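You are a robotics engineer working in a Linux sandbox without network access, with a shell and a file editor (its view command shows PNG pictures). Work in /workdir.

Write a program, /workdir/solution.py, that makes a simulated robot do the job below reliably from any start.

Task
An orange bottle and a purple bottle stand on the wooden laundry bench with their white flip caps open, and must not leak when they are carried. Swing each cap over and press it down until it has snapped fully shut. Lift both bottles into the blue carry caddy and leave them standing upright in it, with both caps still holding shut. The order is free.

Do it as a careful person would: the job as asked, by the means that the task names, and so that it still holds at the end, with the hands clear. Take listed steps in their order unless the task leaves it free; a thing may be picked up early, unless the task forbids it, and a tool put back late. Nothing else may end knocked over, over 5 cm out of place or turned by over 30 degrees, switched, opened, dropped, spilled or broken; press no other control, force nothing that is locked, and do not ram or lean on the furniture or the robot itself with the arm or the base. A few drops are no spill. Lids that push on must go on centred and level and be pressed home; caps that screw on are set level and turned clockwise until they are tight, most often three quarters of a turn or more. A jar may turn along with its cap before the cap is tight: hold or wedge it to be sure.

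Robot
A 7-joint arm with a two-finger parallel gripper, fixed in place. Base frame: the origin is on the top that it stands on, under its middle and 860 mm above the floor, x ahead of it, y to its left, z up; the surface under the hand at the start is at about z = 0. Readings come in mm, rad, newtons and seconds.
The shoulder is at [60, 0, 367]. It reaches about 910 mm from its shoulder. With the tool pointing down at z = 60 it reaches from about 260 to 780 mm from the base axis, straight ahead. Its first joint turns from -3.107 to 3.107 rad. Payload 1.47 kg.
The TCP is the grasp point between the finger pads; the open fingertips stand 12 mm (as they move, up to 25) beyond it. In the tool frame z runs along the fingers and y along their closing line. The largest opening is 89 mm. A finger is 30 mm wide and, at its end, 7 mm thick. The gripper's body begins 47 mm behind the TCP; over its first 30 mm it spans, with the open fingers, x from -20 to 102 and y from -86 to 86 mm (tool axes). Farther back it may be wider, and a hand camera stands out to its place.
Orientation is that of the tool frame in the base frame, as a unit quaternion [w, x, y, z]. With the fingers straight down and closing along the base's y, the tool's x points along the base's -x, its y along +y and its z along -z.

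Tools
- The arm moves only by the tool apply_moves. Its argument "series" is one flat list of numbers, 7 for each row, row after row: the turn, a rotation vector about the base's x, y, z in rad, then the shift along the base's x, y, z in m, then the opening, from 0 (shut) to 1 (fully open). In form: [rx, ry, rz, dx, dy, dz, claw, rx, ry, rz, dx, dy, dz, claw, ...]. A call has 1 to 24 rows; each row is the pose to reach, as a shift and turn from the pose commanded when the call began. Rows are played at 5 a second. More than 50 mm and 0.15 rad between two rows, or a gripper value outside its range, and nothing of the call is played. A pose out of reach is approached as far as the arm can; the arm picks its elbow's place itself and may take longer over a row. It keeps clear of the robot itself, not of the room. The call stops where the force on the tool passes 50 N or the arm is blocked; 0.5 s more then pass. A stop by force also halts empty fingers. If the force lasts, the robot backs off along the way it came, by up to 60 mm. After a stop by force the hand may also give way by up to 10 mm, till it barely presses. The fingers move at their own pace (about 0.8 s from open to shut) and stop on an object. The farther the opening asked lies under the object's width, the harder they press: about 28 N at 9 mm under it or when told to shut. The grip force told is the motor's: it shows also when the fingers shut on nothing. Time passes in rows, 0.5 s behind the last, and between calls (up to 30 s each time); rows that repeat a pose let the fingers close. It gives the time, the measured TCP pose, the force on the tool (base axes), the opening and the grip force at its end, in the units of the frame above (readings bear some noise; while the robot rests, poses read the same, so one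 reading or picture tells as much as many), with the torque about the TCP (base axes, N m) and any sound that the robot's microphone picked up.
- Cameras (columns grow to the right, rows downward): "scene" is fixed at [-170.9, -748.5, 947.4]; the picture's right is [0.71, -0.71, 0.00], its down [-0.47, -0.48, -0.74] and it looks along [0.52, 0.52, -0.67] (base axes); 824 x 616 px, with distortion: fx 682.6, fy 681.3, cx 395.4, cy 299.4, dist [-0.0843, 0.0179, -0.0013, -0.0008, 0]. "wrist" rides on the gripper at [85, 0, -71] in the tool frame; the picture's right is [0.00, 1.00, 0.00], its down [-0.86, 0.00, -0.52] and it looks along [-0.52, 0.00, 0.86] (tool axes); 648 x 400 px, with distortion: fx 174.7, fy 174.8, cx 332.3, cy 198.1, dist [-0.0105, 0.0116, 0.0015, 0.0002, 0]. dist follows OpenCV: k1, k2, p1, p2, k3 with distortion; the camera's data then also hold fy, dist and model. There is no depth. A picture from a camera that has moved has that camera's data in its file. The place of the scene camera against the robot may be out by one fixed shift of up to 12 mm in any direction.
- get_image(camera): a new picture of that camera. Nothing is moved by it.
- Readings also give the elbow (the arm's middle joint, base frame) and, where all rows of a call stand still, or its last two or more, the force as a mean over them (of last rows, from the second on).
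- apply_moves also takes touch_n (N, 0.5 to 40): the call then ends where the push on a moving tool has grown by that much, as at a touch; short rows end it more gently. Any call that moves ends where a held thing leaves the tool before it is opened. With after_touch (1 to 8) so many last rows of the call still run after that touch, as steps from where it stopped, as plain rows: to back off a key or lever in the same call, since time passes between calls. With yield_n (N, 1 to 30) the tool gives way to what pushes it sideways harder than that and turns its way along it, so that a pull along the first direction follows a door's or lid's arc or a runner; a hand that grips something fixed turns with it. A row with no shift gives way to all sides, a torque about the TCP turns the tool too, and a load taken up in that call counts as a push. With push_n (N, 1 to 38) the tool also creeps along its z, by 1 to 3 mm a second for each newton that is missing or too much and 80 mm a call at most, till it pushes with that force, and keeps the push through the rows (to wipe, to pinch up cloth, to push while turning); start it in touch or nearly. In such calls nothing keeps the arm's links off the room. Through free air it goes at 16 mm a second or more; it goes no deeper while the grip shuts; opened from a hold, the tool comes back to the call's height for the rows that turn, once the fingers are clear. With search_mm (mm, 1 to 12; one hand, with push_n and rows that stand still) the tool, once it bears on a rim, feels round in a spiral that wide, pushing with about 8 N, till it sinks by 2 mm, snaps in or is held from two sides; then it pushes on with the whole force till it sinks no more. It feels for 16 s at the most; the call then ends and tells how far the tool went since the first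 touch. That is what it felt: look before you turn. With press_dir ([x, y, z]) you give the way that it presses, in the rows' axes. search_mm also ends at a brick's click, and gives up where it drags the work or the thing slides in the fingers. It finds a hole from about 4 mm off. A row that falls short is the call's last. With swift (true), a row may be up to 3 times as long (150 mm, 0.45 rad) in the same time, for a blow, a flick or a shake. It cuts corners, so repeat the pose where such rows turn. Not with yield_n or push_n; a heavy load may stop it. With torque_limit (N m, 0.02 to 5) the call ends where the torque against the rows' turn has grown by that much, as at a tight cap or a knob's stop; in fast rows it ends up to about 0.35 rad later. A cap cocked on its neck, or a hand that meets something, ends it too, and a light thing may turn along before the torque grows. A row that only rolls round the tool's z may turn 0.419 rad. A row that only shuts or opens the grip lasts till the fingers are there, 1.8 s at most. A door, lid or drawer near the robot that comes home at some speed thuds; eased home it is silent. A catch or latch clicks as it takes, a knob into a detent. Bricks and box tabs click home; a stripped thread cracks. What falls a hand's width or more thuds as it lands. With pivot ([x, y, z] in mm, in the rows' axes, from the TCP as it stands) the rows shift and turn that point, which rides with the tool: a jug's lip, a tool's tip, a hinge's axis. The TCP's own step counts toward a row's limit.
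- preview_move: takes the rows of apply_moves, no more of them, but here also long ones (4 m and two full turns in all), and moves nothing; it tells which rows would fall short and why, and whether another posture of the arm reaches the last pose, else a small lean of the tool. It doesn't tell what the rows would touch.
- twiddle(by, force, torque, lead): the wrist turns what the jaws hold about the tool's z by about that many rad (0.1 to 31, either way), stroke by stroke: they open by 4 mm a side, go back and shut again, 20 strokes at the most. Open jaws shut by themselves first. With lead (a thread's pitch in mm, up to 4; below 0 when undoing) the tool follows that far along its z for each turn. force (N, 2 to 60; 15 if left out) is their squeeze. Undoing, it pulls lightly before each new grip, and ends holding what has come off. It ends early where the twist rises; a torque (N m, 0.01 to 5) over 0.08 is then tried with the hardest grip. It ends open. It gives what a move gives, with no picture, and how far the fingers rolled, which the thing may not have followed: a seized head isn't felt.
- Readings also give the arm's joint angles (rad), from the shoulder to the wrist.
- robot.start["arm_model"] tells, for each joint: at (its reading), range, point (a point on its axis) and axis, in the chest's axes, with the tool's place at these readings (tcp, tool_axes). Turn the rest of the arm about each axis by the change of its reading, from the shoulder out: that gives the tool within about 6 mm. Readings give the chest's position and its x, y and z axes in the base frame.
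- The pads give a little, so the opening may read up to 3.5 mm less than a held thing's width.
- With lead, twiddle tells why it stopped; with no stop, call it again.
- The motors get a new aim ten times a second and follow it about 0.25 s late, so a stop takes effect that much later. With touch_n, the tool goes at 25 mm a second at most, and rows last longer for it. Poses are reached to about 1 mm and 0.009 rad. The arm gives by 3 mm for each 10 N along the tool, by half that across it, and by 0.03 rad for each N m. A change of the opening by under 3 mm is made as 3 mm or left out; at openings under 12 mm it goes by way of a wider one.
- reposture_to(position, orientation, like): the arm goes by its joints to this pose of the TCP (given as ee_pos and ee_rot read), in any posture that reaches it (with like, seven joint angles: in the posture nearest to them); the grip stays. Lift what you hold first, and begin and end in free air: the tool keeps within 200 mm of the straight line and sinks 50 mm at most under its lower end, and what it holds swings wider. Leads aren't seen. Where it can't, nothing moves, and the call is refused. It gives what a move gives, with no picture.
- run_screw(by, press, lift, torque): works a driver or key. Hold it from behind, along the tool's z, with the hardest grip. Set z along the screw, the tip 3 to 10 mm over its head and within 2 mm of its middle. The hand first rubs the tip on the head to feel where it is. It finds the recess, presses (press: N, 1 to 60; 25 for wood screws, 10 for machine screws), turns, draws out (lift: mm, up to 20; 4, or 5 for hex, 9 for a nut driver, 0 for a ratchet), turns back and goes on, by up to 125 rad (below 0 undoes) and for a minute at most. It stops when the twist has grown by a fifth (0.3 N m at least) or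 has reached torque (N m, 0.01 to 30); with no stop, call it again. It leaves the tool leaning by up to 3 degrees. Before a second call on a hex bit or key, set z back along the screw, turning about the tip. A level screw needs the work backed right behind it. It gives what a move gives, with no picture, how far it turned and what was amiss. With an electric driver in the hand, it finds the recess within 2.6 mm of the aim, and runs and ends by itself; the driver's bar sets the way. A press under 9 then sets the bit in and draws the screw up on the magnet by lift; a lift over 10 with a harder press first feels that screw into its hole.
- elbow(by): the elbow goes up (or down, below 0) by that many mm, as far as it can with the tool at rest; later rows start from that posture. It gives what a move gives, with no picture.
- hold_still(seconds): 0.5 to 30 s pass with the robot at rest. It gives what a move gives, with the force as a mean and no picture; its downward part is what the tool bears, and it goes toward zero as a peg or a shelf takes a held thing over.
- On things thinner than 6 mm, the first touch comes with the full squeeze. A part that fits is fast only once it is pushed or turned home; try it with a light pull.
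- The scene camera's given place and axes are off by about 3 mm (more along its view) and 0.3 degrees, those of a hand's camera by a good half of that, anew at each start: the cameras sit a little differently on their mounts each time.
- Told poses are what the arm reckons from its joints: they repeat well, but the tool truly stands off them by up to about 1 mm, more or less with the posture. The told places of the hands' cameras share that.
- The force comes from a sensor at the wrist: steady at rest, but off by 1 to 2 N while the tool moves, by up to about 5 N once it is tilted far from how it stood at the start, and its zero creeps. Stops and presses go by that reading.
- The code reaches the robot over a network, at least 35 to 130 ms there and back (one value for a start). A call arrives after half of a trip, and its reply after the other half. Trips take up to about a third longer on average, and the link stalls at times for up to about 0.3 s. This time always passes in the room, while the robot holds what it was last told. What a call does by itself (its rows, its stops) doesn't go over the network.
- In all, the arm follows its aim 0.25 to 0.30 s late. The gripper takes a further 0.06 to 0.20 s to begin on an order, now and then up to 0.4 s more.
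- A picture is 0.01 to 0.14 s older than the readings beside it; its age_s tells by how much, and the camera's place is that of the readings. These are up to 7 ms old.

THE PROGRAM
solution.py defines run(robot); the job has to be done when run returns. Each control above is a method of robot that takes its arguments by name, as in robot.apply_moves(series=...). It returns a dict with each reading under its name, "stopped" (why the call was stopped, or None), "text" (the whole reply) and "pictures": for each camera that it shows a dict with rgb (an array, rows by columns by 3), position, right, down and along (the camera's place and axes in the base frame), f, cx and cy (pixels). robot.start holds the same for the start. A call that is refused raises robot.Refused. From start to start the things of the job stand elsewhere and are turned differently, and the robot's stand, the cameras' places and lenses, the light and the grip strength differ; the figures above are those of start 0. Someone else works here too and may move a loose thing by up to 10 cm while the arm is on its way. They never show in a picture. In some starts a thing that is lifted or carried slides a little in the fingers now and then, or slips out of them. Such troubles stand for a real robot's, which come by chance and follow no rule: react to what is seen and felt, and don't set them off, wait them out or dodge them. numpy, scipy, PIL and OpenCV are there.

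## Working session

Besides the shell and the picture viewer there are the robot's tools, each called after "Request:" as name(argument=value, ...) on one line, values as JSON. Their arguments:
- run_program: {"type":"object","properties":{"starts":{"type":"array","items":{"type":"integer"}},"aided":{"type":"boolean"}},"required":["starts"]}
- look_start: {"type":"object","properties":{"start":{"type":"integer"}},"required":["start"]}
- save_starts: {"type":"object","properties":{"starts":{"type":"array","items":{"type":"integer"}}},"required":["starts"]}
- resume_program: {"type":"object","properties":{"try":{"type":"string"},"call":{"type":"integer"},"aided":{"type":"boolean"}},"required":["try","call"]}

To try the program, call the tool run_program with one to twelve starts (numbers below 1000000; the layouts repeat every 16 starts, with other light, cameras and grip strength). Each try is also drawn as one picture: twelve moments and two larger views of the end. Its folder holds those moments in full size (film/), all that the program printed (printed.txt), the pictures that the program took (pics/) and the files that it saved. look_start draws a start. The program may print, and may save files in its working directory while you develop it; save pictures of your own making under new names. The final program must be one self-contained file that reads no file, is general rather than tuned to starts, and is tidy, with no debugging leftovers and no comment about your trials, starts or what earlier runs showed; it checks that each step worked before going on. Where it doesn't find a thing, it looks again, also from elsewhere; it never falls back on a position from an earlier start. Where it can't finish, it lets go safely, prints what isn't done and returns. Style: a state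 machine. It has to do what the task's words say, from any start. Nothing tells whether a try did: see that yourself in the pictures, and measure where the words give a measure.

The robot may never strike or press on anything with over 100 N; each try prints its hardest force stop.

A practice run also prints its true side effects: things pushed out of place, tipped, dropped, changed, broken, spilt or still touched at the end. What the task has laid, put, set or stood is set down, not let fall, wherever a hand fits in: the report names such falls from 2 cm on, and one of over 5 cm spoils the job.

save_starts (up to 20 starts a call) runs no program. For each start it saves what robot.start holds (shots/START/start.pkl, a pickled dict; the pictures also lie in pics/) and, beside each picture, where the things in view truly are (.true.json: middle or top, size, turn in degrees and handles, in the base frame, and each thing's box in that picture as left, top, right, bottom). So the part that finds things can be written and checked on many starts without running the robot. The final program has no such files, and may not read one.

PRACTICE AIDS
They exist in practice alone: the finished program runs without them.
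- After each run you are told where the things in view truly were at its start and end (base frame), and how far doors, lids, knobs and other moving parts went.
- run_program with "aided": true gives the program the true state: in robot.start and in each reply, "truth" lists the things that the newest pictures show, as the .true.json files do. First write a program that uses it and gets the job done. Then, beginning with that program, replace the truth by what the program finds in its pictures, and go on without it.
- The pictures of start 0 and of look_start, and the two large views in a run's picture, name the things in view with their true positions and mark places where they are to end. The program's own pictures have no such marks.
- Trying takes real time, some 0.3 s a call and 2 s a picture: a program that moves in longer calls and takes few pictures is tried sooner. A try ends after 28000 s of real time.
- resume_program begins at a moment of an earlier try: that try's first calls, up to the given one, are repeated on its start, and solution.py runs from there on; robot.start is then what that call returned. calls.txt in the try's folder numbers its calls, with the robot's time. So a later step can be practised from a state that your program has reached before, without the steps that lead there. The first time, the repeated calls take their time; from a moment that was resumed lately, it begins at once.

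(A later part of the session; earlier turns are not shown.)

```bash
cd /workdir/dev; wc -l p*.py; cat p0_head.py p1_shapes.py
```

```text
   36 p0_head.py
  147 p1_shapes.py
  276 p2_vision.py
  175 p3_arm.py
  268 p4_plan.py
  476 p5_job.py
   10 pics.py
   12 probe.py
 1400 total
"""Snap the flip caps of two bottles shut and stand the bottles in the carry caddy.

Lengths are in mm and angles in rad, in the robot's base frame. A hand pose is
[x, y, z, heading, lean]: the TCP, the bearing of the hand's camera side, and how far
the fingers tilt from straight down toward that bearing. The closing line stays level.
"""
import itertools
from collections import Counter
from dataclasses import dataclass, field
from enum import Enum, auto

import cv2
import numpy as np
from scipy.spatial.transform import Rotation

UP = np.array([0.0, 0.0, 1.0])
rad = np.radians


def wrap(angle):
    return (angle + np.pi) % (2 * np.pi) - np.pi


def bearing(angle):
    return np.array([np.cos(angle), np.sin(angle), 0.0])


def yaw_of(rot):
    return np.arctan2(rot[1, 0], rot[0, 0])


def about_z(angle):
    c, s = np.cos(angle), np.sin(angle)
    return np.array([[c, -s, 0], [s, c, 0], [0, 0, 1]])


# ---------------------------------------------------------------- shapes of the things

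CAP_RADIUS, COLLAR_HEIGHT, FLAP_THICKNESS = 17.0, 21.0, 8.0
HALF_WIDTH, HALF_DEPTH = 34.0, 20.0
PRESS_FORCES = (22, 28, 33)


def oval(a, b, z, power=2.0, count=24):
    t = np.linspace(0, 2 * np.pi, count, endpoint=False)
    c, s = np.cos(t), np.sin(t)
    return np.c_[a * np.sign(c) * abs(c) ** (2 / power), b * np.sign(s) * abs(s) ** (2 / power),
                 np.full(count, z)]


def rounded_rectangle(a, b, radius, z):
    arcs = oval(radius, radius, z, count=20) @ about_z(np.pi / 20)
    return arcs + np.sign(arcs) * [a - radius, b - radius, 0]


def rectangle_distance(x, y, a, b, radius):
    dx, dy = abs(x) - a + radius, abs(y) - b + radius
    return corner_distance(dx, dy) - radius


def corner_distance(u, v):
    """Signed distance to the quadrant where both u and v are negative."""
    return np.hypot(np.maximum(u, 0), np.maximum(v, 0)) + np.minimum(np.maximum(u, v), 0)


FLAP = np.vstack([oval(CAP_RADIUS, CAP_RADIUS, 0), oval(CAP_RADIUS, CAP_RADIUS, FLAP_THICKNESS),
                  [[-5, -20, 5], [5, -20, 5]]]) - [0, CAP_RADIUS, 0]


@dataclass(eq=False)
class Bottle:
    """Own frame: origin under the middle, x along the broad face, the hinge on the +y side."""
    colour: str
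    height: float           # top of the collar, where the flap is hinged
    profile: tuple          # (z, half width, half depth) of the body
    squareness: float
    pos: np.ndarray = None
    rot: np.ndarray = None
    flap: float = rad(70)
    snapped: bool = False
    shaken: bool = False                            # fallen since its cap was last pressed
    snap_force: float = PRESS_FORCES[-1]            # a press that is known to be enough
    views: list = field(default_factory=list)       # close views since anything was last handled
    false_leads: list = field(default_factory=list)
    tries: Counter = field(default_factory=Counter)
    rightings: int = 0
    given_up: bool = False

    def __post_init__(self):
        self.body = np.vstack([oval(a, b, z, self.squareness) for z, a, b in self.profile])
        self.collar = np.vstack([oval(CAP_RADIUS, CAP_RADIUS, self.height - drop)
                                 for drop in (0, COLLAR_HEIGHT)])
        across = np.linspace(-28, 28, 5)
        bulge = HALF_DEPTH * (1 - abs(across / HALF_WIDTH) ** self.squareness) ** (1 / self.squareness)
        self.label = np.array([[x, y, z] for x, y in zip(across, bulge) for z in (14, self.height - 44)])
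        self.outline = np.vstack([oval(HALF_WIDTH, HALF_DEPTH, z, self.squareness, 16)
                                  for z in (0, 40, self.height - 35)])

    @property
    def upright(self):
        return self.rot[2, 2] > 0.99

    @property
    def lying(self):
        return self.rot[2, 2] < 0.5

    @property
    def sealed(self):
        return self.snapped and not self.shaken

    @property
    def yaw(self):
        return yaw_of(self.rot)

    @property
    def middle(self):
        return self.pos + self.rot[:, 2] * self.height / 2

    @property
    def top(self):
        return self.pos + self.rot[:, 2] * self.height

    def lid(self, angle):
        """Points of the flap and its thumb tab when it stands open by this angle."""
        c, s = np.cos(angle), np.sin(angle)
        return FLAP @ np.array([[1, 0, 0], [0, c, -s], [0, s, c]]) + [0, CAP_RADIUS, self.height]

    def distance(self, points):
        x, y, z = np.moveaxis((points - self.pos) @ self.rot, -1, 0)
        body = corner_distance(rectangle_distance(x, y, HALF_WIDTH, HALF_DEPTH, 12),
                               np.maximum(z - self.height + COLLAR_HEIGHT, -z))
        top = self.height + FLAP_THICKNESS + 32 * np.sin(min(self.flap, np.pi / 2))
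        return np.minimum(body, corner_distance(np.hypot(x, y) - 23, np.maximum(z - top, -z)))


def make_bottles():
    return [Bottle("orange", 132, ((0, 31, 17), (4, 34, 20), (96, 34, 20), (105, 31, 19), (111, 18, 16)), 4.0),
            Bottle("purple", 122, ((0, 28, 16), (5, 31, 18), (50, 34, 20), (80, 33, 19.5), (92, 28, 18),
                                   (101, 17, 16)), 2.3)]


class Caddy:
    """Own frame: origin under the middle, x along the divider that carries the handle."""
    RIM, FLOOR, HANDLE = 121.0, 4.0, 210.0
    TUB = np.vstack([rounded_rectangle(178, 128, 28, RIM - 2), rounded_rectangle(162, 112, 22, 0)])
    DIVIDER = np.array([[x * side, y, z] for x, z in ((174, RIM), (104, HANDLE - 4), (90, HANDLE))
                        for side in (-1, 1) for y in (-5, 5)])

    def __init__(self):
        self.pos = self.rot = None
        self.measured = False

    @property
    def place(self):
        return np.r_[self.pos[:2], yaw_of(self.rot)]

    def local(self, points):
        return (points - self.pos) @ self.rot

    def contains(self, point):
        x, y, _ = self.local(point)
        return abs(x) < 170 and abs(y) < 120

    def distance(self, points):
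        x, y, z = np.moveaxis(self.local(points), -1, 0)
        outside = rectangle_distance(x, y, 180, 130, 28)
        inset = 21 - 13 * np.clip(z / self.RIM, 0, 1)
        wall = corner_distance(np.maximum(outside, -outside - inset), z - self.RIM)
        above = np.maximum(z - self.HANDLE, 0.68 * (z - self.HANDLE) + 0.73 * (abs(x) - 100))
        divider = corner_distance(np.maximum(abs(y) - 6, abs(x) - 178), above)
        return np.minimum(wall, divider)


class Stand:
    """The robot's own mounting plate and column."""

    @staticmethod
    def distance(points):
        x, y, z = np.moveaxis(points, -1, 0)
        plate = corner_distance(rectangle_distance(x, y - 33, 138, 172, 2), z - 100)
        return np.minimum(plate, np.hypot(x - 60, y) - 65)
```

```bash
cd /workdir/dev; cat p2_vision.py
```

```text
# ---------------------------------------------------------------- seeing

ON_EDGE, ON_BODY, ON_CAP, ON_LABEL = (tuple(row) for row in np.eye(4))
EDGE_WEIGHT = 5.0
ON_FACE, ON_SIDE = np.pi / 2, 0.0       # rolls of a bottle that has tipped over


def ramp(value, low, high):
    return np.clip((value - low) / (high - low), 0, 1)


def closed(image, width):
    """The image with its dark gaps of less than this many pixels filled."""
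    width = int(width) // 2 * 2 + 1
    return cv2.morphologyEx(image, cv2.MORPH_CLOSE, np.ones((width, width), np.uint8))


class View:
    """An undistorted picture with, for each colour, how much every pixel looks like it (0 to 1)."""

    def __init__(self, picture, on_hand):
        self.on_hand = on_hand
        self.origin = np.asarray(picture["position"], float)
        self.axes = np.array([picture["right"], picture["down"], picture["along"]], float)
        self.focal = np.array([picture["f"], picture.get("fy", picture["f"])])
        self.centre = np.array([picture["cx"], picture["cy"]])
        matrix = np.r_[np.c_[np.diag(self.focal), self.centre], [[0, 0, 1]]]
        rgb = cv2.undistort(np.ascontiguousarray(picture["rgb"]), matrix,
                            np.asarray(picture.get("dist", np.zeros(5)), float))
        rgb = cv2.GaussianBlur(rgb.astype(np.float32), (0, 0), 0.7)
        if on_hand:
            rgb[int(self.centre[1] + 0.72 * self.focal[1]):] = 0     # the gripper's white housing
        r, g, b = np.moveaxis(rgb, 2, 0)
        bright, spread = rgb.max(2), np.ptp(rgb, axis=2)
        red, blue = np.log((r + 8) / (g + 8)), np.log((b + 8) / (g + 8))
        warm = np.log((r + 40) ** 2 / ((g + 40) * (b + 40)))
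        wood = warm[(warm > 0.45) & (warm < 1.4) & (blue < -0.25) & (bright > 90)]
        warm -= max(np.median(wood) - 0.7, 0) * 0.7 if wood.size > 2000 else 0
        slope = np.hypot(*(cv2.Sobel(np.log(rgb + 30), cv2.CV_32F, *d) / 8 for d in ((1, 0), (0, 1)))).max(2)
        self.edges = slope / (slope + 0.08)
        self.lit = ramp(bright, 14, 30)
        bench = ramp(warm, 1.7, 1.4) * ramp(-blue, 0.16, 0.25) * ramp(red, 0.03, 0.09) * ramp(bright, 35, 60)
        self.bench = cv2.erode(cv2.blur(bench, (3, 3)), np.ones((9, 9), np.uint8))
        self.colours = {
            "orange": ramp(warm, 1.1, 1.4) * ramp(-blue, 0.15, 0.4),
            "purple": ramp(red, 0.18, 0.36) * ramp(blue, 0.2, 0.4),
            "blue": ramp(red, 0.2, 0.05) * ramp(blue, 0.2, 0.4),
            "white": ramp(spread, 65, 40) * ramp(spread / (bright + 1), 0.38, 0.26) * ramp(bright, 60, 110),
        }

    def project(self, points):
        local = (points - self.origin) @ self.axes.T
        return local[..., :2] / np.maximum(local[..., 2:], 8) * self.focal + self.centre

    def at_height(self, pixel, z):
        ray = np.r_[(pixel - self.centre) / self.focal, 1] @ self.axes
        return self.origin + ray * (z - self.origin[2]) / min(ray[2], -1e-3)

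    def scale(self, point):
        """Pixels to the millimetre at a point."""
        return self.focal[0] / max((point - self.origin) @ self.axes[2], 40)

    def bare(self, points):
        """How surely the bench shows through each point, so that nothing can be there."""
        last = np.array(self.lit.shape[::-1]) - 1
        pixels = self.project(points)
        columns, rows = np.moveaxis(np.clip(pixels, 0, last).astype(int), -1, 0)
        return self.bench[rows, columns] * ((pixels >= 0) & (pixels <= last)).all(-1)

    def blobs(self, colour, z, least_area, most_area):
        """Where at height z the patches of a colour lie whose area (square mm) is in range."""
        mask = closed((self.colours[colour] * self.lit > 0.5).astype(np.uint8), 5)
        _, _, stats, centroids = cv2.connectedComponentsWithStats(mask)
        found = []
        for index in 1 + np.argsort(-stats[1:, cv2.CC_STAT_AREA])[:12]:
            point = self.at_height(centroids[index], z)
            area = stats[index, cv2.CC_STAT_AREA] / self.scale(point) ** 2
            if least_area < area < most_area and point[0] > -150 and np.hypot(*point[:2]) < 1250:
                found.append(point)
        return found[:5]


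class Window:
    """The part of a view round one place, in which drawn silhouettes are scored."""

    def __init__(self, view, middle, radius, size, layers):
        self.view = view
        reach = np.array(list(itertools.product((-1, 1), repeat=3))) * radius
        corners = np.clip(view.project(middle + reach), 0, view.lit.shape[::-1])
        self.corner, extent = corners.min(0), np.ptp(corners, axis=0) + 2
        self.zoom = size / np.sqrt(extent.prod())
        warp = np.c_[np.eye(2), -self.corner] * self.zoom
        layers = np.dstack([(view.edges - 0.3) * np.float32(EDGE_WEIGHT * self.zoom), *layers])
        self.evidence = cv2.warpAffine(layers, warp, tuple((extent * self.zoom).astype(int) + 1))
        self.canvas = np.zeros_like(self.evidence)

    def score(self, parts):
        """Evidence, in pixels of the view, under convex parts that are painted far to near."""
        self.canvas[:] = 0
        for points, paint in parts:
            pixels = np.clip((self.view.project(points) - self.corner) * self.zoom, -2e4, 2e4)
            hull = cv2.convexHull((pixels * 16).astype(np.int32))
            cv2.fillConvexPoly(self.canvas, hull, paint, shift=4)
            if paint is not ON_LABEL:
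                cv2.polylines(self.canvas, [hull], True, ON_EDGE, shift=4)
        return float(np.vdot(self.canvas, self.evidence)) / self.zoom ** 2

    def area(self):
        return float(self.canvas.sum()) / self.zoom ** 2

    def overflow(self):
        """Share of the band round the last silhouette that has the thing's colour too."""
        inside = (self.canvas.sum(2) > 0).astype(np.uint8)
        width = int(np.sqrt(inside.sum()) / 4) * 2 + 3
        band = cv2.dilate(inside, np.ones((width, width), np.uint8)) > inside
        return float((self.evidence[band, 1] > 0.3).mean()) if band.any() else 1.0


def climb(score, start, steps, halvings):
    """Compass search for a maximum; a step of zero holds that value fixed."""
    best, values, steps = score(start), np.array(start, float), np.array(steps, float)
    for _ in range(halvings + 1):
        for _ in range(12):
            before = best
            for index, sign in itertools.product(np.flatnonzero(steps), (1, -1)):
                trial = values.copy()
                trial[index] += sign * steps[index]
                value = score(trial)
                if value > best:
                    best, values = value, trial
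            if best == before:
                break
        steps /= 2
    return best, values


@dataclass
class Sighting:
    pos: np.ndarray
    rot: np.ndarray
    match: float        # evidence for each pixel of the silhouette
    total: float = 0.0
    flap: float = 0.0

    def middle(self, bottle):
        return self.pos + self.rot[:, 2] * bottle.height / 2

    def offset(self, thing, points):
        """The farthest that these points of a known thing's own frame have moved over the bench."""
        return np.linalg.norm((points @ (self.rot - thing.rot).T + self.pos - thing.pos)[:, :2], axis=1).max()


class BottleFit:
    """Fits a bottle's outline, given as [x, y of its middle, floor, yaw, tip, roll, flap], to views."""

    def __init__(self, bottle, views, near=None):
        self.bottle = bottle
        middle, radius = (bottle.middle, 90) if near is None else (near, 130)
        self.windows = [Window(view, middle, np.array([radius, radius, 100]), 230, self.evidence(view, middle))
                        for view in views]

    def evidence(self, view, middle):
        """How well each pixel suits the body, the cap and the label."""
        colour, white, blue = (view.colours[name] for name in (self.bottle.colour, "white", "blue"))
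        scale = view.scale(middle + UP * 40)
        backdrop = ramp(cv2.blur(white, (int(100 * scale),) * 2), 0.35, 0.6)        # floor, wall or robot
        glossy = closed(colour, 24 * scale) * (1 - blue)                            # highlights filled in
        shaded = closed(blue * view.lit, 130 * scale) * (1 - np.max(list(view.colours.values()), axis=0))
        body = np.max([colour - 0.7 * (1 - colour) * (1 - 0.6 * np.maximum(white, blue)),
                       1.2 * glossy - 0.7, 1.2 * shaded - 0.7], axis=0)
        cap = (1.3 - backdrop) * white - 0.3 - 0.7 * np.maximum(colour, blue)
        label = 1.4 * closed(np.maximum(colour, white * (0.8 - 0.55 * backdrop)), 7) - 0.4
        return [layer * view.lit for layer in (body, cap, np.maximum(body, label))]

    def frame(self, values):
        x, y, floor, yaw, tip, roll, _ = values
        c, s, half = np.cos(tip), np.sin(tip), self.bottle.height / 2
        rot = about_z(yaw) @ np.array([[c, 0, s], [0, 1, 0], [-s, 0, c]]) @ about_z(roll)
        return np.array([x - half * rot[0, 2], y - half * rot[1, 2], floor - (self.bottle.body @ rot[2]).min()]), rot

    def score(self, values):
        tip, roll, flap = values[4:]
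        at_rest = tip == 0 or rad(15 if roll == ON_FACE else 25) < tip < rad(100)
        if not (at_rest and 0 <= flap <= rad(150)):
            return -np.inf
        bottle, (pos, rot) = self.bottle, self.frame(values)
        cap = [(bottle.collar, ON_CAP), (bottle.lid(values[6]), ON_CAP)]
        total = 0.0
        for window in self.windows:
            _, aside, above = (window.view.origin - pos) @ rot
            body = [(bottle.body, ON_BODY)]
            if abs(aside) > HALF_DEPTH:
                body.append((bottle.label * [1, np.sign(aside), 1], ON_LABEL))
            parts = body + cap if above > bottle.height - COLLAR_HEIGHT else cap[::-1] + body
            total += window.score([(points @ rot.T + pos, paint) for points, paint in parts])
        return total

    def best(self, seeds, steps):
        rough = [climb(self.score, seed, np.array(steps) * [1, 1, 0, 0, 0, 0, 0], 1) for seed in seeds]
        rough.sort(key=lambda fit: -fit[0])
        score, values = max((climb(self.score, seed, np.array(steps) / 2, 3) for _, seed in rough[:4]),
                            key=lambda fit: fit[0])
        self.score(values)
        match = score / (sum(w.area() for w in self.windows) + 1) - 2 * min(w.overflow() for w in self.windows)
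        return Sighting(*self.frame(values), match, score, values[6])

    def standing(self, point, floor):
        free = not self.bottle.snapped
        seeds = [np.array([*point[:2], floor, yaw, 0, 0, flap])
                 for flap in ((0, rad(70)) if free else (0,)) for yaw in np.arange(8) * np.pi / 4]
        return self.best(seeds, [8, 8, 0, 0.4, 0, 0, 0.4 * free])

    def tipped(self, point, floor, tips):
        seeds = [np.array([*point[:2], floor, yaw, tip, roll, 0])
                 for tip in tips for roll in (ON_FACE, ON_SIDE) for yaw in np.arange(12) * np.pi / 6]
        return self.best(seeds, [12, 12, 0, 0.3, 0.2 * (len(tips) > 1), 0, 0])

    def as_known(self):
        """The best fit close to where the bottle is thought to be."""
        bottle = self.bottle
        if bottle.upright:
            seed = np.array([*bottle.pos, bottle.yaw, 0, 0, bottle.flap])
            return self.best([seed], [6, 6, 0, 0.3, 0, 0, 0.2 * (not bottle.snapped)])
        depth = len(self.windows) - 1
        yaw, tip, _ = Rotation.from_matrix(bottle.rot).as_euler("ZYZ")
        seeds = [np.array([*bottle.middle[:2], 0, yaw, tip, roll, 0]) for roll in (ON_FACE, ON_SIDE)]
        return self.best(seeds, [8, 8, 6 * depth, 0.2, 0.15 * depth, 0, 0])

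    def flap_stands_open(self):
        """Whether a raised flap, hinged on either side, explains the views clearly better than a shut one."""
        def score(turn, flap):
            return self.score(np.array([*self.bottle.pos, self.bottle.yaw + turn, 0, 0, flap]))

        shut = score(0, 0)
        return max(score(turn, rad(flap)) for turn in (0, np.pi) for flap in (40, 70, 100)) > 1.05 * shut


def fit_caddy(view, seeds):
    """The best sighting of the caddy that is reached from seeds [x, y, yaw]."""
    colours = view.colours
    in_front = np.maximum(colours["orange"], colours["purple"])
    if not view.on_hand:
        in_front = np.maximum(in_front, colours["white"])       # the arm
    evidence = (colours["blue"] - 1 + np.maximum(colours["blue"], in_front)) * view.lit
    window = Window(view, np.r_[seeds[0][:2], 100], np.array([320, 320, 110]), 380, [evidence])

    def score(values):
        rot, pos = about_z(values[2]), np.r_[values[:2], 0]
        return window.score([(points @ rot.T + pos, ON_BODY) for points in (Caddy.TUB, Caddy.DIVIDER)])

    _, values = max((climb(score, seed, [24, 24, 0.16], 1) for seed in seeds), key=lambda fit: fit[0])
    _, values = climb(score, values, [6, 6, 0.04], 3)
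    return Sighting(np.r_[values[:2], 0], about_z(values[2]), score(values) / (window.area() + 1))


def find_caddy(views):
    sightings = [fit_caddy(view, [np.r_[point[:2], yaw] for yaw in np.arange(4) * np.pi / 4])
                 for view in views for point in view.blobs("blue", 90, 30000, 250000)]
    return max((seen for seen in sightings if seen.match > 0.45), key=lambda seen: seen.match, default=None)


def find_bottle(bottle, view, caddy):
    """The places where the view may show the bottle, standing, leaning or lying, the likeliest first."""
    fits = []
    for point in view.blobs(bottle.colour, 65, 200, 16000):
        fit = BottleFit(bottle, [view], point)
        floor = Caddy.FLOOR * caddy.contains(point)
        fits += [fit.standing(point, floor), fit.tipped(point, floor, rad([28, 50])),
                 fit.tipped(view.at_height(view.project(point), HALF_DEPTH), floor, [np.pi / 2])]
    sightings = []
    for seen in sorted(fits, key=lambda seen: -seen.total):
        if all(np.linalg.norm(seen.middle(bottle) - other.middle(bottle)) > 110 for other in sightings):
            sightings.append(seen)
    return sorted(sightings, key=lambda seen: -seen.match)
```

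```bash
cd /workdir/dev; cat p3_arm.py p4_plan.py
```

```text
# ---------------------------------------------------------------- the arm

FULL_OPENING, SHUT_TIP = 89.0, 24.3
SHOULDER = np.array([60.0, 0.0, 367.0])
HAND_CAMERA = np.array([[85.0, 0.0, -71.0]])
ARM_LENGTH, WRIST_BACK, WRIST_OFFSET = 648.0, 247.0, 76.0


def hand_axes(poses):
    """Tool axes, as matrix columns, of one pose or an array of poses."""
    heading, lean = poses[..., 3], poses[..., 4]
    ch, sh, cl, sl = np.cos(heading), np.sin(heading), np.cos(lean), np.sin(lean)
    return np.stack([np.stack([ch * cl, sh, ch * sl], -1), np.stack([sh * cl, -ch, sh * sl], -1),
                     np.stack([sl, 0 * sl, -cl], -1)], -2)


def carried(poses, points):
    """Where points that are given in the tool frame lie at each of the poses."""
    return points @ np.swapaxes(hand_axes(poses), -1, -2) + poses[..., None, :3]


def shifted(poses, shift):
    return poses + np.r_[shift, 0, 0]


def hand_points(opening):
    """Points over the outside of the gripper, its linkage and its camera, in the tool frame."""
    def box(xs, ys, zs):
        return np.array(list(itertools.product(xs, ys, zs)), float)

    half = opening / 2
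    tip = np.sqrt(55 ** 2 - (half - 9) ** 2) - 30
    edge = np.array([[half + 14, tip - 10], [half + 18, tip - 44], [58 + 0.3 * opening, -40 - 0.3 * opening]])
    edge = np.vstack([np.linspace(edge[0], edge[1], 3, endpoint=False), np.linspace(edge[1], edge[2], 4)])
    finger = np.vstack([box((-15, 0, 15), (half + 7,), tip - np.array([0, 14, 28, 44]))]
                       + [box((-9, 9), (y,), (z,)) for y, z in edge])
    across = np.linspace(-51, 51, 8)
    housing = [box((-depth, depth), across, (z,)) for depth, z in ((24, -47), (28, -70), (31, -95), (36, -130))]
    return np.vstack([finger, finger * [1, -1, 1], *housing, box((0,), (-51, 51), (-47, -70, -95)),
                      oval(42, 42, -165, count=10), oval(42, 42, -210, count=10),
                      box((-56, -44), (-18, 0, 18), (-83, -118)), box((60,), (0,), (-104,)),
                      box((74,), (-13, 13), (-79,)), box((95,), (-13, 0, 13), (-66,)),
                      box((107,), (-13, 13), (-87,))])


def from_shoulder(poses):
    """Radius and bearing of the TCP round the first joint, and the heading against that bearing."""
    x, y = poses[..., 0] - SHOULDER[0], poses[..., 1] - SHOULDER[1]
    angle = np.arctan2(y, x)
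    return np.hypot(x, y), angle, wrap(poses[..., 3] - angle)


def spare_reach(poses):
    """How much farther the arm could stretch, and how far its wrist is from the first joint's axis."""
    axis = hand_axes(poses)[..., 2]
    back = poses[..., :3] - WRIST_BACK * axis - SHOULDER
    along = (back * axis).sum(-1)
    aside = np.sqrt((back ** 2).sum(-1) - along ** 2)
    return ARM_LENGTH - np.hypot(along, aside - WRIST_OFFSET), np.hypot(back[..., 0], back[..., 1])


def strain(poses):
    """Cost of a pose for the arm: stretched out, folded onto itself or with the wrist wound up."""
    spare, near = spare_reach(poses)
    winding = abs(from_shoulder(poses)[2])
    cost = (np.maximum(45 - spare, 0) / 20) ** 2 + (np.maximum(250 - near, 0) / 40) ** 2 + (winding / 1.8) ** 4
    return np.where((spare > 3) & (winding < rad(160)), cost, np.inf)


def in_steps(corners, step):
    """Evenly spaced poses along the lines through the corners, without the first."""
    corners = np.array(corners, float)
    corners[:, 3] = np.unwrap(corners[:, 3])
    change = np.diff(corners, axis=0)
    steps = np.maximum(np.linalg.norm(change[:, :3], axis=1) / step, np.linalg.norm(change[:, 3:], axis=1) / 0.135)
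    marks = np.r_[0, np.cumsum(steps + 1e-6)]
    wanted = np.linspace(0, marks[-1], int(np.ceil(marks[-1])) + 1)[1:]
    return np.stack([np.interp(wanted, marks, column) for column in corners.T], axis=1)


def swing(start, end, draw_in, reach_out):
    """Poses that draw in, go round the first joint while the hand turns as the wrist allows, and reach out."""
    a, b = (np.array([*from_shoulder(pose), pose[2], pose[4]]) for pose in (start, end))
    near_a, near_b = a - [draw_in, 0, 0, 0, 0], b - [reach_out, 0, 0, 0, 0]
    radius, angle, heading, z, lean = np.vstack([np.linspace(a, near_a, draw_in // 20, endpoint=False),
                                                 np.linspace(near_a, near_b, 22, endpoint=False),
                                                 np.linspace(near_b, b, reach_out // 20, endpoint=False), b]).T
    return np.c_[SHOULDER[0] + radius * np.cos(angle), SHOULDER[1] + radius * np.sin(angle), z,
                 angle + heading, lean]


class Arm:
    """Plays paths of hand poses and keeps the newest readings."""

    def __init__(self, robot):
        self.robot = robot
        self.readings = robot.start
        self.claw = min(robot.start["opening"] / FULL_OPENING, 1.0)
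        self.heard = ""

    def note(self, reply):
        self.readings = reply
        self.heard += "".join(line for line in reply["text"].splitlines() if line.startswith("heard"))
        return reply

    @property
    def pos(self):
        return np.array(self.readings["ee_pos"], float)

    @property
    def rot(self):
        return Rotation.from_quat(np.roll(self.readings["ee_rot"], -1)).as_matrix()

    @property
    def pose(self):
        rot = self.rot
        return np.r_[self.pos, np.arctan2(rot[0, 1], -rot[1, 1]), np.arctan2(rot[2, 0], -rot[2, 2])]

    @property
    def opening(self):
        return self.readings["opening"]

    @property
    def wound_up(self):
        """Whether the upper arm has drifted round so far that an end stop may cut the reach."""
        first, _, third = self.readings["joint angles"][:3]
        return max(abs(first), abs(third)) > 2.3

    def rows(self, path):
        turns = Rotation.from_matrix(hand_axes(path) @ self.rot.T).as_rotvec()
        return np.c_[turns, (path[:, :3] - self.pos) / 1000, np.full(len(path), self.claw)].ravel().tolist()

    def reaches(self, corners):
        path = in_steps([self.pose, *corners], 20)
        sparse = path[np.unique(np.linspace(0, len(path) - 1, 24).round().astype(int))]
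        try:
            return "fall short" not in self.robot.preview_move(series=self.rows(sparse))["text"]
        except self.robot.Refused:
            return False

    def follow(self, corners, step, **guard):
        """Go through these poses by at most this many mm a row; True if the last one was reached."""
        path = in_steps([self.pose, *corners], step)
        for part in np.array_split(path, -(-len(path) // 22)):
            part = np.vstack([in_steps([self.pose, part[0]], 48), part[1:]])[:24]
            reply = self.note(self.robot.apply_moves(series=self.rows(part), **guard))
            if reply["stopped"] or np.linalg.norm(self.pos - part[-1, :3]) > 6:
                return False
        return True

    def move(self, pose, step=40, **guard):
        return self.follow([pose], step, **guard)

    def rise(self, height, step=30):
        return self.move(shifted(self.pose, UP * height), step)

    def rise_to(self, z):
        for _ in range(2):          # a loss from the fingers ends the first move that follows it
            if self.pos[2] < z - 5:
                self.rise(z - self.pos[2])

    def set_opening(self, opening):
        self.claw = min(opening / FULL_OPENING, 1.0)
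        self.note(self.robot.apply_moves(series=[0, 0, 0, 0, 0, 0, self.claw] * 3))

    def unwind(self, pose):
        """Go by the joints to the posture with the elbow up and the wrist in mid range."""
        quat = np.roll(Rotation.from_matrix(hand_axes(pose)).as_quat(), 1)
        like = [float(from_shoulder(pose)[1]), 0, 0, 1.5, 0, 1.5, 0]
        self.note(self.robot.reposture_to(position=pose[:3].tolist(), orientation=quat.tolist(), like=like))

    def picture(self, camera):
        return self.robot.get_image(camera=camera)["pictures"][camera]


# ---------------------------------------------------------------- planning

GRIP_BELOW_HINGE = 24.0
FACE_OPENING, COLLAR_OPENING, GRIP_OPENING, RELEASE_OPENING = 72.0, 54.0, 24.0, 52.0
CLUTTER_HEIGHT, CARRY_HEIGHT, TRAVEL_HEIGHT = 90.0, Caddy.RIM + 32, Caddy.HANDLE + 15
OVER_THE_RIM = UP * (CARRY_HEIGHT - Caddy.FLOOR)
LEANS = rad([0, 10, 20, 30, 40, -10, -20])


def clearance(poses, points, obstacles):
    """Least distance, for each pose, between tool-frame points and the obstacles."""
    placed = carried(poses, points).astype(np.float32)
    return np.min([thing.distance(placed).min(-1) for thing in obstacles], axis=0)


def tightness(gap, wanted=16.0, least=2.0):
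    return np.where(gap > least, (np.maximum(wanted - gap, 0) / 5) ** 2, np.inf)


def clutter(poses, points, views):
    """Cost of the low points that no view shows to be over bare bench."""
    placed = carried(poses, points)
    doubt = 1 - np.max([view.bare(placed) for view in views], axis=0)
    return 20 * (doubt * ramp(placed[..., 2], 140, 20)).mean(-1)


def ranked(poses, cost):
    order = np.argsort(cost)
    order = order[np.isfinite(cost[order])]
    return poses[order], cost[order]


def varied(poses, count=16):
    """The first poses of a ranking that differ clearly from all that were taken before them."""
    taken = []
    while len(poses) and len(taken) < count:
        taken.append(poses[0])
        change = np.c_[poses[:, :3] - poses[0, :3], 80 * wrap(poses[:, 3:] - poses[0, 3:])]
        poses = poses[np.linalg.norm(change, axis=1) > 12 + 3 * len(taken)]
    return np.array(taken).reshape(-1, 5)


def held_points(points, bottle, pose):
    """Points of a bottle's own frame in the tool frame of a hand that grips it at this pose."""
    return (points @ bottle.rot.T + bottle.pos - pose[:3]) @ hand_axes(pose)


def lookouts(direction):
    """Poses high over the bench from which the hand camera sees all of the work area in turn."""
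    return np.array([[*(SHOULDER + bearing(direction + rad(turn)) * radius)[:2], 340, direction + rad(turn), rad(lean)]
                     for radius, turn, lean in ((380, 0, 0), (450, 20, 30), (450, -20, 30), (600, -12, 40),
                                                (600, 12, 40), (250, 0, 15))])


def caddy_viewing_poses(caddy):
    heading = from_shoulder(np.r_[caddy.pos, 0, 0])[1]
    poses = np.array([[*(caddy.pos - bearing(heading) * back)[:2], 320, heading, lean]
                      for back in (100, 160, 220, 280) for lean in rad([20, 30, 40])])
    back = np.linalg.norm(poses[:, :2] - caddy.pos[:2], axis=1)
    return ranked(poses, strain(poses) + back / 60 + abs(poses[:, 4] - rad(30)))[0]


def viewing_poses(bottle, obstacles):
    """Poses from which the hand camera has a clear view down on a bottle from close by."""
    poses = []
    for turn, lean, height in itertools.product(rad(np.arange(-120, 121, 30)), rad([0, 20, 35]), (240, 280)):
        heading = from_shoulder(np.r_[bottle.middle, 0, 0])[1] + turn
        poses.append([*(bottle.middle - bearing(heading) * 110 * np.tan(lean))[:2], height, heading, lean])
    poses = np.array(poses)
    cost = strain(poses) + tightness(clearance(poses, hand_points(FULL_OPENING), obstacles), 35, 12)
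    for along in (0,) if bottle.upright else (-80, 0, 80):
        sight = np.linspace(bottle.middle + bottle.rot[:, 2] * along, carried(poses, HAND_CAMERA)[:, 0], 30)[3:]
        cost += 3 * ramp(np.min([thing.distance(sight).min(0) for thing in obstacles], axis=0), 25, 0)
    cost += poses[:, 4] + poses[:, 2] / 100 + abs(from_shoulder(poses)[2]) / 4
    return varied(ranked(poses, cost)[0])


def fingertips_at(point, heading, lean):
    """The pose that puts the lowest edge of the shut fingertips at a point."""
    edge = hand_axes(np.r_[0, 0, 0, heading, lean]) @ [-15.0 * (lean > 0), 0, SHUT_TIP]
    return np.r_[point - edge, heading, lean]


def sweep_path(bottle, heading, lean):
    """The shut fingertips come down behind the flap and fold it over, ending just above the cap."""
    behind = min(-48.0, 38 * np.cos(bottle.flap) - 50)
    low = 27 * np.sin(max(bottle.flap, np.pi / 2))
    stations = [(behind, 65), (behind, low), (-16, 27), (-6, 25), (1, 19), (5, 14)]
    if bottle.flap < rad(25):
        stations = [(0, 65), (0, 30), (0, 22), (0, 14)]
    tips = bottle.pos + np.array([UP * (bottle.height + above) - bottle.rot[:, 1] * ahead for ahead, above in stations])
    return np.array([fingertips_at(tip, heading, lean) for tip in tips])


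def sweep_paths(bottle, obstacles):
    paths = np.array([sweep_path(bottle, bottle.yaw + turn, lean)
                      for turn in rad(np.arange(0, 360, 15)) for lean in rad([0, 15, 30])])
    gap = clearance(paths, hand_points(0), obstacles).min(1)
    askew = abs(np.sin(paths[:, 0, 3] - bottle.yaw))
    return ranked(paths, strain(paths).max(1) + tightness(gap, 25) + 4 * paths[:, 0, 4] + askew)[0][:24]


def righted(bottle, grip):
    """The height and lean at which a hand with this grip holds the bottle upright on the bench."""
    axis = bottle.rot[:, 2]
    return (grip[:3] - bottle.pos) @ axis, grip[4] + np.arctan2(axis @ bearing(grip[3]), axis[2])


def placements(bottle, grip, caddy, obstacles):
    """Poses that stand a bottle, gripped like this, on the caddy's floor, and their costs, best first."""
    height, lean = righted(bottle, grip)
    spots = np.array([[x, y * side, Caddy.FLOOR + height] for x in np.arange(-120, 121, 12)
                      for y in (50, 57, 64, 71) for side in (-1, 1)]) @ caddy.rot.T + caddy.pos
    headings = yaw_of(caddy.rot) + rad(np.arange(0, 360, 15))
    poses = np.array([[*spot, heading, lean] for spot in spots for heading in headings])
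    cost = np.maximum(strain(poses), strain(shifted(poses, UP * CARRY_HEIGHT)))
    for points in (held_points(bottle.outline, bottle, grip), hand_points(RELEASE_OPENING)):
        poses, cost = ranked(poses, cost)
        cost = cost + tightness(clearance(poses, points, obstacles))
    radius, _, winding = from_shoulder(poses)
    return ranked(poses, cost + radius / 150 + abs(winding - from_shoulder(grip)[2]) / 2)


def face_grasps(bottle):
    """Grips across a standing bottle's flat faces."""
    point = bottle.top - UP * GRIP_BELOW_HINGE
    return [[*point, bottle.yaw + half, lean] for half in (0, np.pi) for lean in LEANS if bottle.upright]


def collar_grasps(bottle):
    """Grips round the cap's collar with the fingertips just above the shoulders; they suit a leaning bottle too."""
    poses = []
    for heading, lean in itertools.product(rad(np.arange(0, 360, 15)), LEANS):
        _, across, along = hand_axes(np.r_[0, 0, 0, heading, lean]).T
        askew = np.arccos(np.clip(-along @ bottle.rot[:, 2], -1, 1))
        if abs(across @ bottle.rot[:, 2]) < 0.2 and askew < rad(45):
            aim = bottle.top + bottle.rot[:, 2] * (8 * np.cos(askew) + 15 * np.sin(askew) - 17)
            poses.append([*(aim - 16 * along), heading, lean])
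    return poses


def grasps(bottle, caddy, obstacles):
    """Grips that also suit setting the bottle down in the caddy, best first, and the opening to come in with."""
    grips, costs = [], []
    for poses, opening, extra in ((face_grasps(bottle), FACE_OPENING, 0), (collar_grasps(bottle), COLLAR_OPENING, 15)):
        poses = np.reshape(poses, (-1, 5))
        cost = np.maximum(strain(poses), strain(shifted(poses, UP * CARRY_HEIGHT))) + 2 * abs(poses[:, 4])
        cost += tightness(clearance(poses, hand_points(opening), obstacles))
        cost += 15 * abs(hand_axes(poses)[..., 1] @ bottle.rot[:, 2])
        for pose, so_far in itertools.islice(zip(*ranked(poses, cost)), 8):
            grips.append([*pose, opening])
            costs.append(so_far + extra + placements(bottle, pose, caddy, obstacles)[1].min(initial=np.inf))
    grips = ranked(np.reshape(grips, (-1, 6)), np.array(costs))[0]
    return grips[:, :5], grips[:, 5]


def fallen_grasp(bottle, lean):
    """A grip across a fallen bottle's shoulders, with the hand tilted toward its cap."""
    axis = bottle.rot[:, 2]
    point = bottle.pos + axis * (bottle.height - 46)
    return np.r_[point[:2], max(point[2], 26), np.arctan2(axis[1], axis[0]) + np.pi * (lean > 0), lean]


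def standing_spots(bottle, grip, direction, obstacles, views):
    """Poses that stand a fallen bottle, gripped like this, on bare bench, and their costs, best first."""
    height, lean = righted(bottle, grip)
    spots = np.array([[radius, aside, height] for radius in range(250, 620, 40)
                      for aside in (-80, -40, 0, 40, 80)]) @ about_z(direction).T + SHOULDER * [1, 1, 0]
    poses = np.array([[*spot, direction + turn, lean] for spot in spots for turn in rad(np.arange(0, 360, 20))])
    poses, cost = ranked(poses, np.maximum(strain(poses), strain(shifted(poses, UP * 120))))
    surround = held_points(np.vstack([oval(r, r, 0) for r in (15, 30, 50)]), bottle, grip)
    cost += tightness(clearance(poses, held_points(bottle.outline, bottle, grip), obstacles), 70, 30)
    cost += tightness(clearance(poses, hand_points(FULL_OPENING), obstacles), 30, 10)
    cost += clutter(poses, surround, views) + 4 * clutter(poses, hand_points(FULL_OPENING), views)
    return ranked(poses, cost + np.linalg.norm(poses[:, :2] - grip[:2], axis=1) / 300)


def fallen_grasps(bottle, direction, obstacles, views):
    poses = np.array([fallen_grasp(bottle, lean) for lean in rad([-38, -28, -18, 18, 28, 38])])
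    cost = np.maximum(strain(poses), strain(shifted(poses, UP * 120)))
    cost += tightness(clearance(poses, hand_points(FULL_OPENING), obstacles))
    cost += 2 * clutter(poses, hand_points(FULL_OPENING), views) - 3 * abs(poses[:, 4])
    cost += [standing_spots(bottle, pose, direction, obstacles, views)[1].min(initial=np.inf) for pose in poses]
    return ranked(poses, cost)


def strokes(points, shifts, obstacles, views):
    """Paths on which the shut fingertips come down on one of the points and go on by the shifts, best first."""
    starts = np.array([fingertips_at(point, heading, lean) for point in points
                       for heading in rad(np.arange(0, 360, 15)) for lean in rad([0, 15, 30])])
    paths = np.stack([shifted(starts, shift) for shift in (UP * 110, 0 * UP, *shifts)], axis=1)
    cost = strain(paths).max(1) + tightness(clearance(paths, hand_points(0), obstacles).min(1), least=-1)
    cost += clutter(paths, hand_points(0), views).max(1) + 3 * starts[:, 4]
    return ranked(paths, cost + np.linalg.norm(starts[:, :2] - points[0][:2], axis=1) / 25)[0][:12]


def righting_strokes(bottle, obstacles, views):
    """Strokes that swing a leaning bottle by its cap back over its base, from where it settles upright."""
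    axis = bottle.rot[:, 2]
    hinge = np.cross(axis, UP) / np.hypot(*axis[:2])
    uphill = np.cross(hinge, axis)
    crest = bottle.top + axis * FLAP_THICKNESS + uphill * CAP_RADIUS
    points = [crest - np.cross(hinge, UP) * back - 3 * UP for back in (10, 3, 17)]
    lever = points[0] - bottle.pos + uphill * HALF_DEPTH
    turns = np.linspace(0, np.arccos(axis[2]) - rad(6), 4)[1:]
    return strokes(points, Rotation.from_rotvec(np.outer(turns, hinge)).apply(lever) - lever, obstacles, views)


def dragging_strokes(bottle, direction, obstacles, views):
    """Strokes that slide a lying bottle to where there is room to take it."""
    goal = SHOULDER * [1, 1, 0] + bearing(direction) * 380
    shifts = np.array([bearing(way) * length for way in rad(np.arange(0, 360, 20)) for length in (70, 120)])
    outline = np.vstack([bottle.outline, bottle.collar]) @ bottle.rot.T + bottle.pos
    slid = outline + np.linspace(0, 1, 6)[:, None, None, None] * shifts[:, None]
    gaps = np.min([thing.distance(slid).min(-1) for thing in obstacles], axis=0)
    along = bottle.rot[:, 2] * [1, 1, 0]
    footprint = np.array([bottle.middle * [1, 1, 0] + along * a + np.cross(UP, along) * b
                          for a in range(-90, 91, 15) for b in range(-75, 76, 15)])
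    swept = footprint + np.array([0.6, 1.0])[:, None, None, None] * shifts[:, None]
    doubt = (1 - np.max([view.bare(swept) for view in views], axis=0)) * (bottle.distance(swept) > 20)
    cost = (np.maximum(110 - gaps[-1], 0) / 15 + 60 * doubt.mean((0, 2))
            + np.maximum(np.minimum(gaps[0], 15) - gaps.min(0), 0)
            + np.linalg.norm(bottle.middle + shifts - goal, axis=1) / 60)
    points = [bottle.middle * [1, 1, 2] + bottle.rot[:, 2] * offset for offset in (-10, -35, 15)]
    return strokes(points, np.outer((0.5, 1), shifts[np.argmin(cost)]), obstacles, views)


def route(start, end, points, obstacles, least_height, detour=(0, 0)):
    """Poses from above the start to above the end that keep the points clear and go no higher than need be."""
    across = swing(start, end, *detour)
    run = np.r_[0, np.cumsum(np.linalg.norm(np.diff(across[:, :2], axis=0), axis=1))]
    at_start, at_end = np.maximum(clearance(np.array([start, end]), points, obstacles) - 4, 8)
    margin = np.minimum(np.minimum(at_start + run / 8, at_end + (run[-1] - run) / 8), 24)
    lowest = across[:, 2] + least_height - carried(across, points)[..., 2].min(1)
    levels = lowest + np.arange(0, 230, 12)[:, None]
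    trials = np.repeat(across[None], len(levels), axis=0)
    trials[..., 2] = levels
    gaps = np.minimum.accumulate(np.minimum(clearance(trials, points, obstacles), margin)[::-1])[::-1]
    z = np.maximum(levels[np.argmax(gaps, axis=0), np.arange(len(across))], across[:, 2])
    z = np.minimum(np.maximum.accumulate(z), np.maximum.accumulate(z[::-1])[::-1])
    across[:, 2] = (z - np.maximum(abs(run - run[:, None]) - 20, 0)).max(1)
    return across


def effort(path):
    """Low routes are better, unless they are a long way round."""
    return path[:, 2].max() + np.linalg.norm(np.diff(path[:, :2], axis=0), axis=1).sum() / 8


def routes(start, end, points, obstacles, least_height):
    """The routes that lie within the arm's reach, best first."""
    options = []
    for detour in ((0, 0), (0, 120), (80, 120)):
        path = route(start, end, points, obstacles, least_height, detour)
        spare, near = spare_reach(path[1:])
        if spare.min() > 0 and (not any(detour) or near.min() > min(near[0], 250) - 5):
            options.append(path)
    return sorted(options, key=effort)


def carry_spots(bottle, grip, start, load, caddy, obstacles):
    """Placements in the caddy, with those first that the load gets to on a low route."""
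    spots = varied(placements(bottle, grip, caddy, obstacles)[0], 24)
    efforts = [min(map(effort, routes(start, end, load, obstacles, CLUTTER_HEIGHT)), default=1000)
               for end in shifted(spots, OVER_THE_RIM)]
    return ranked(spots, np.array(efforts) + 3 * np.arange(len(spots)))[0]
```

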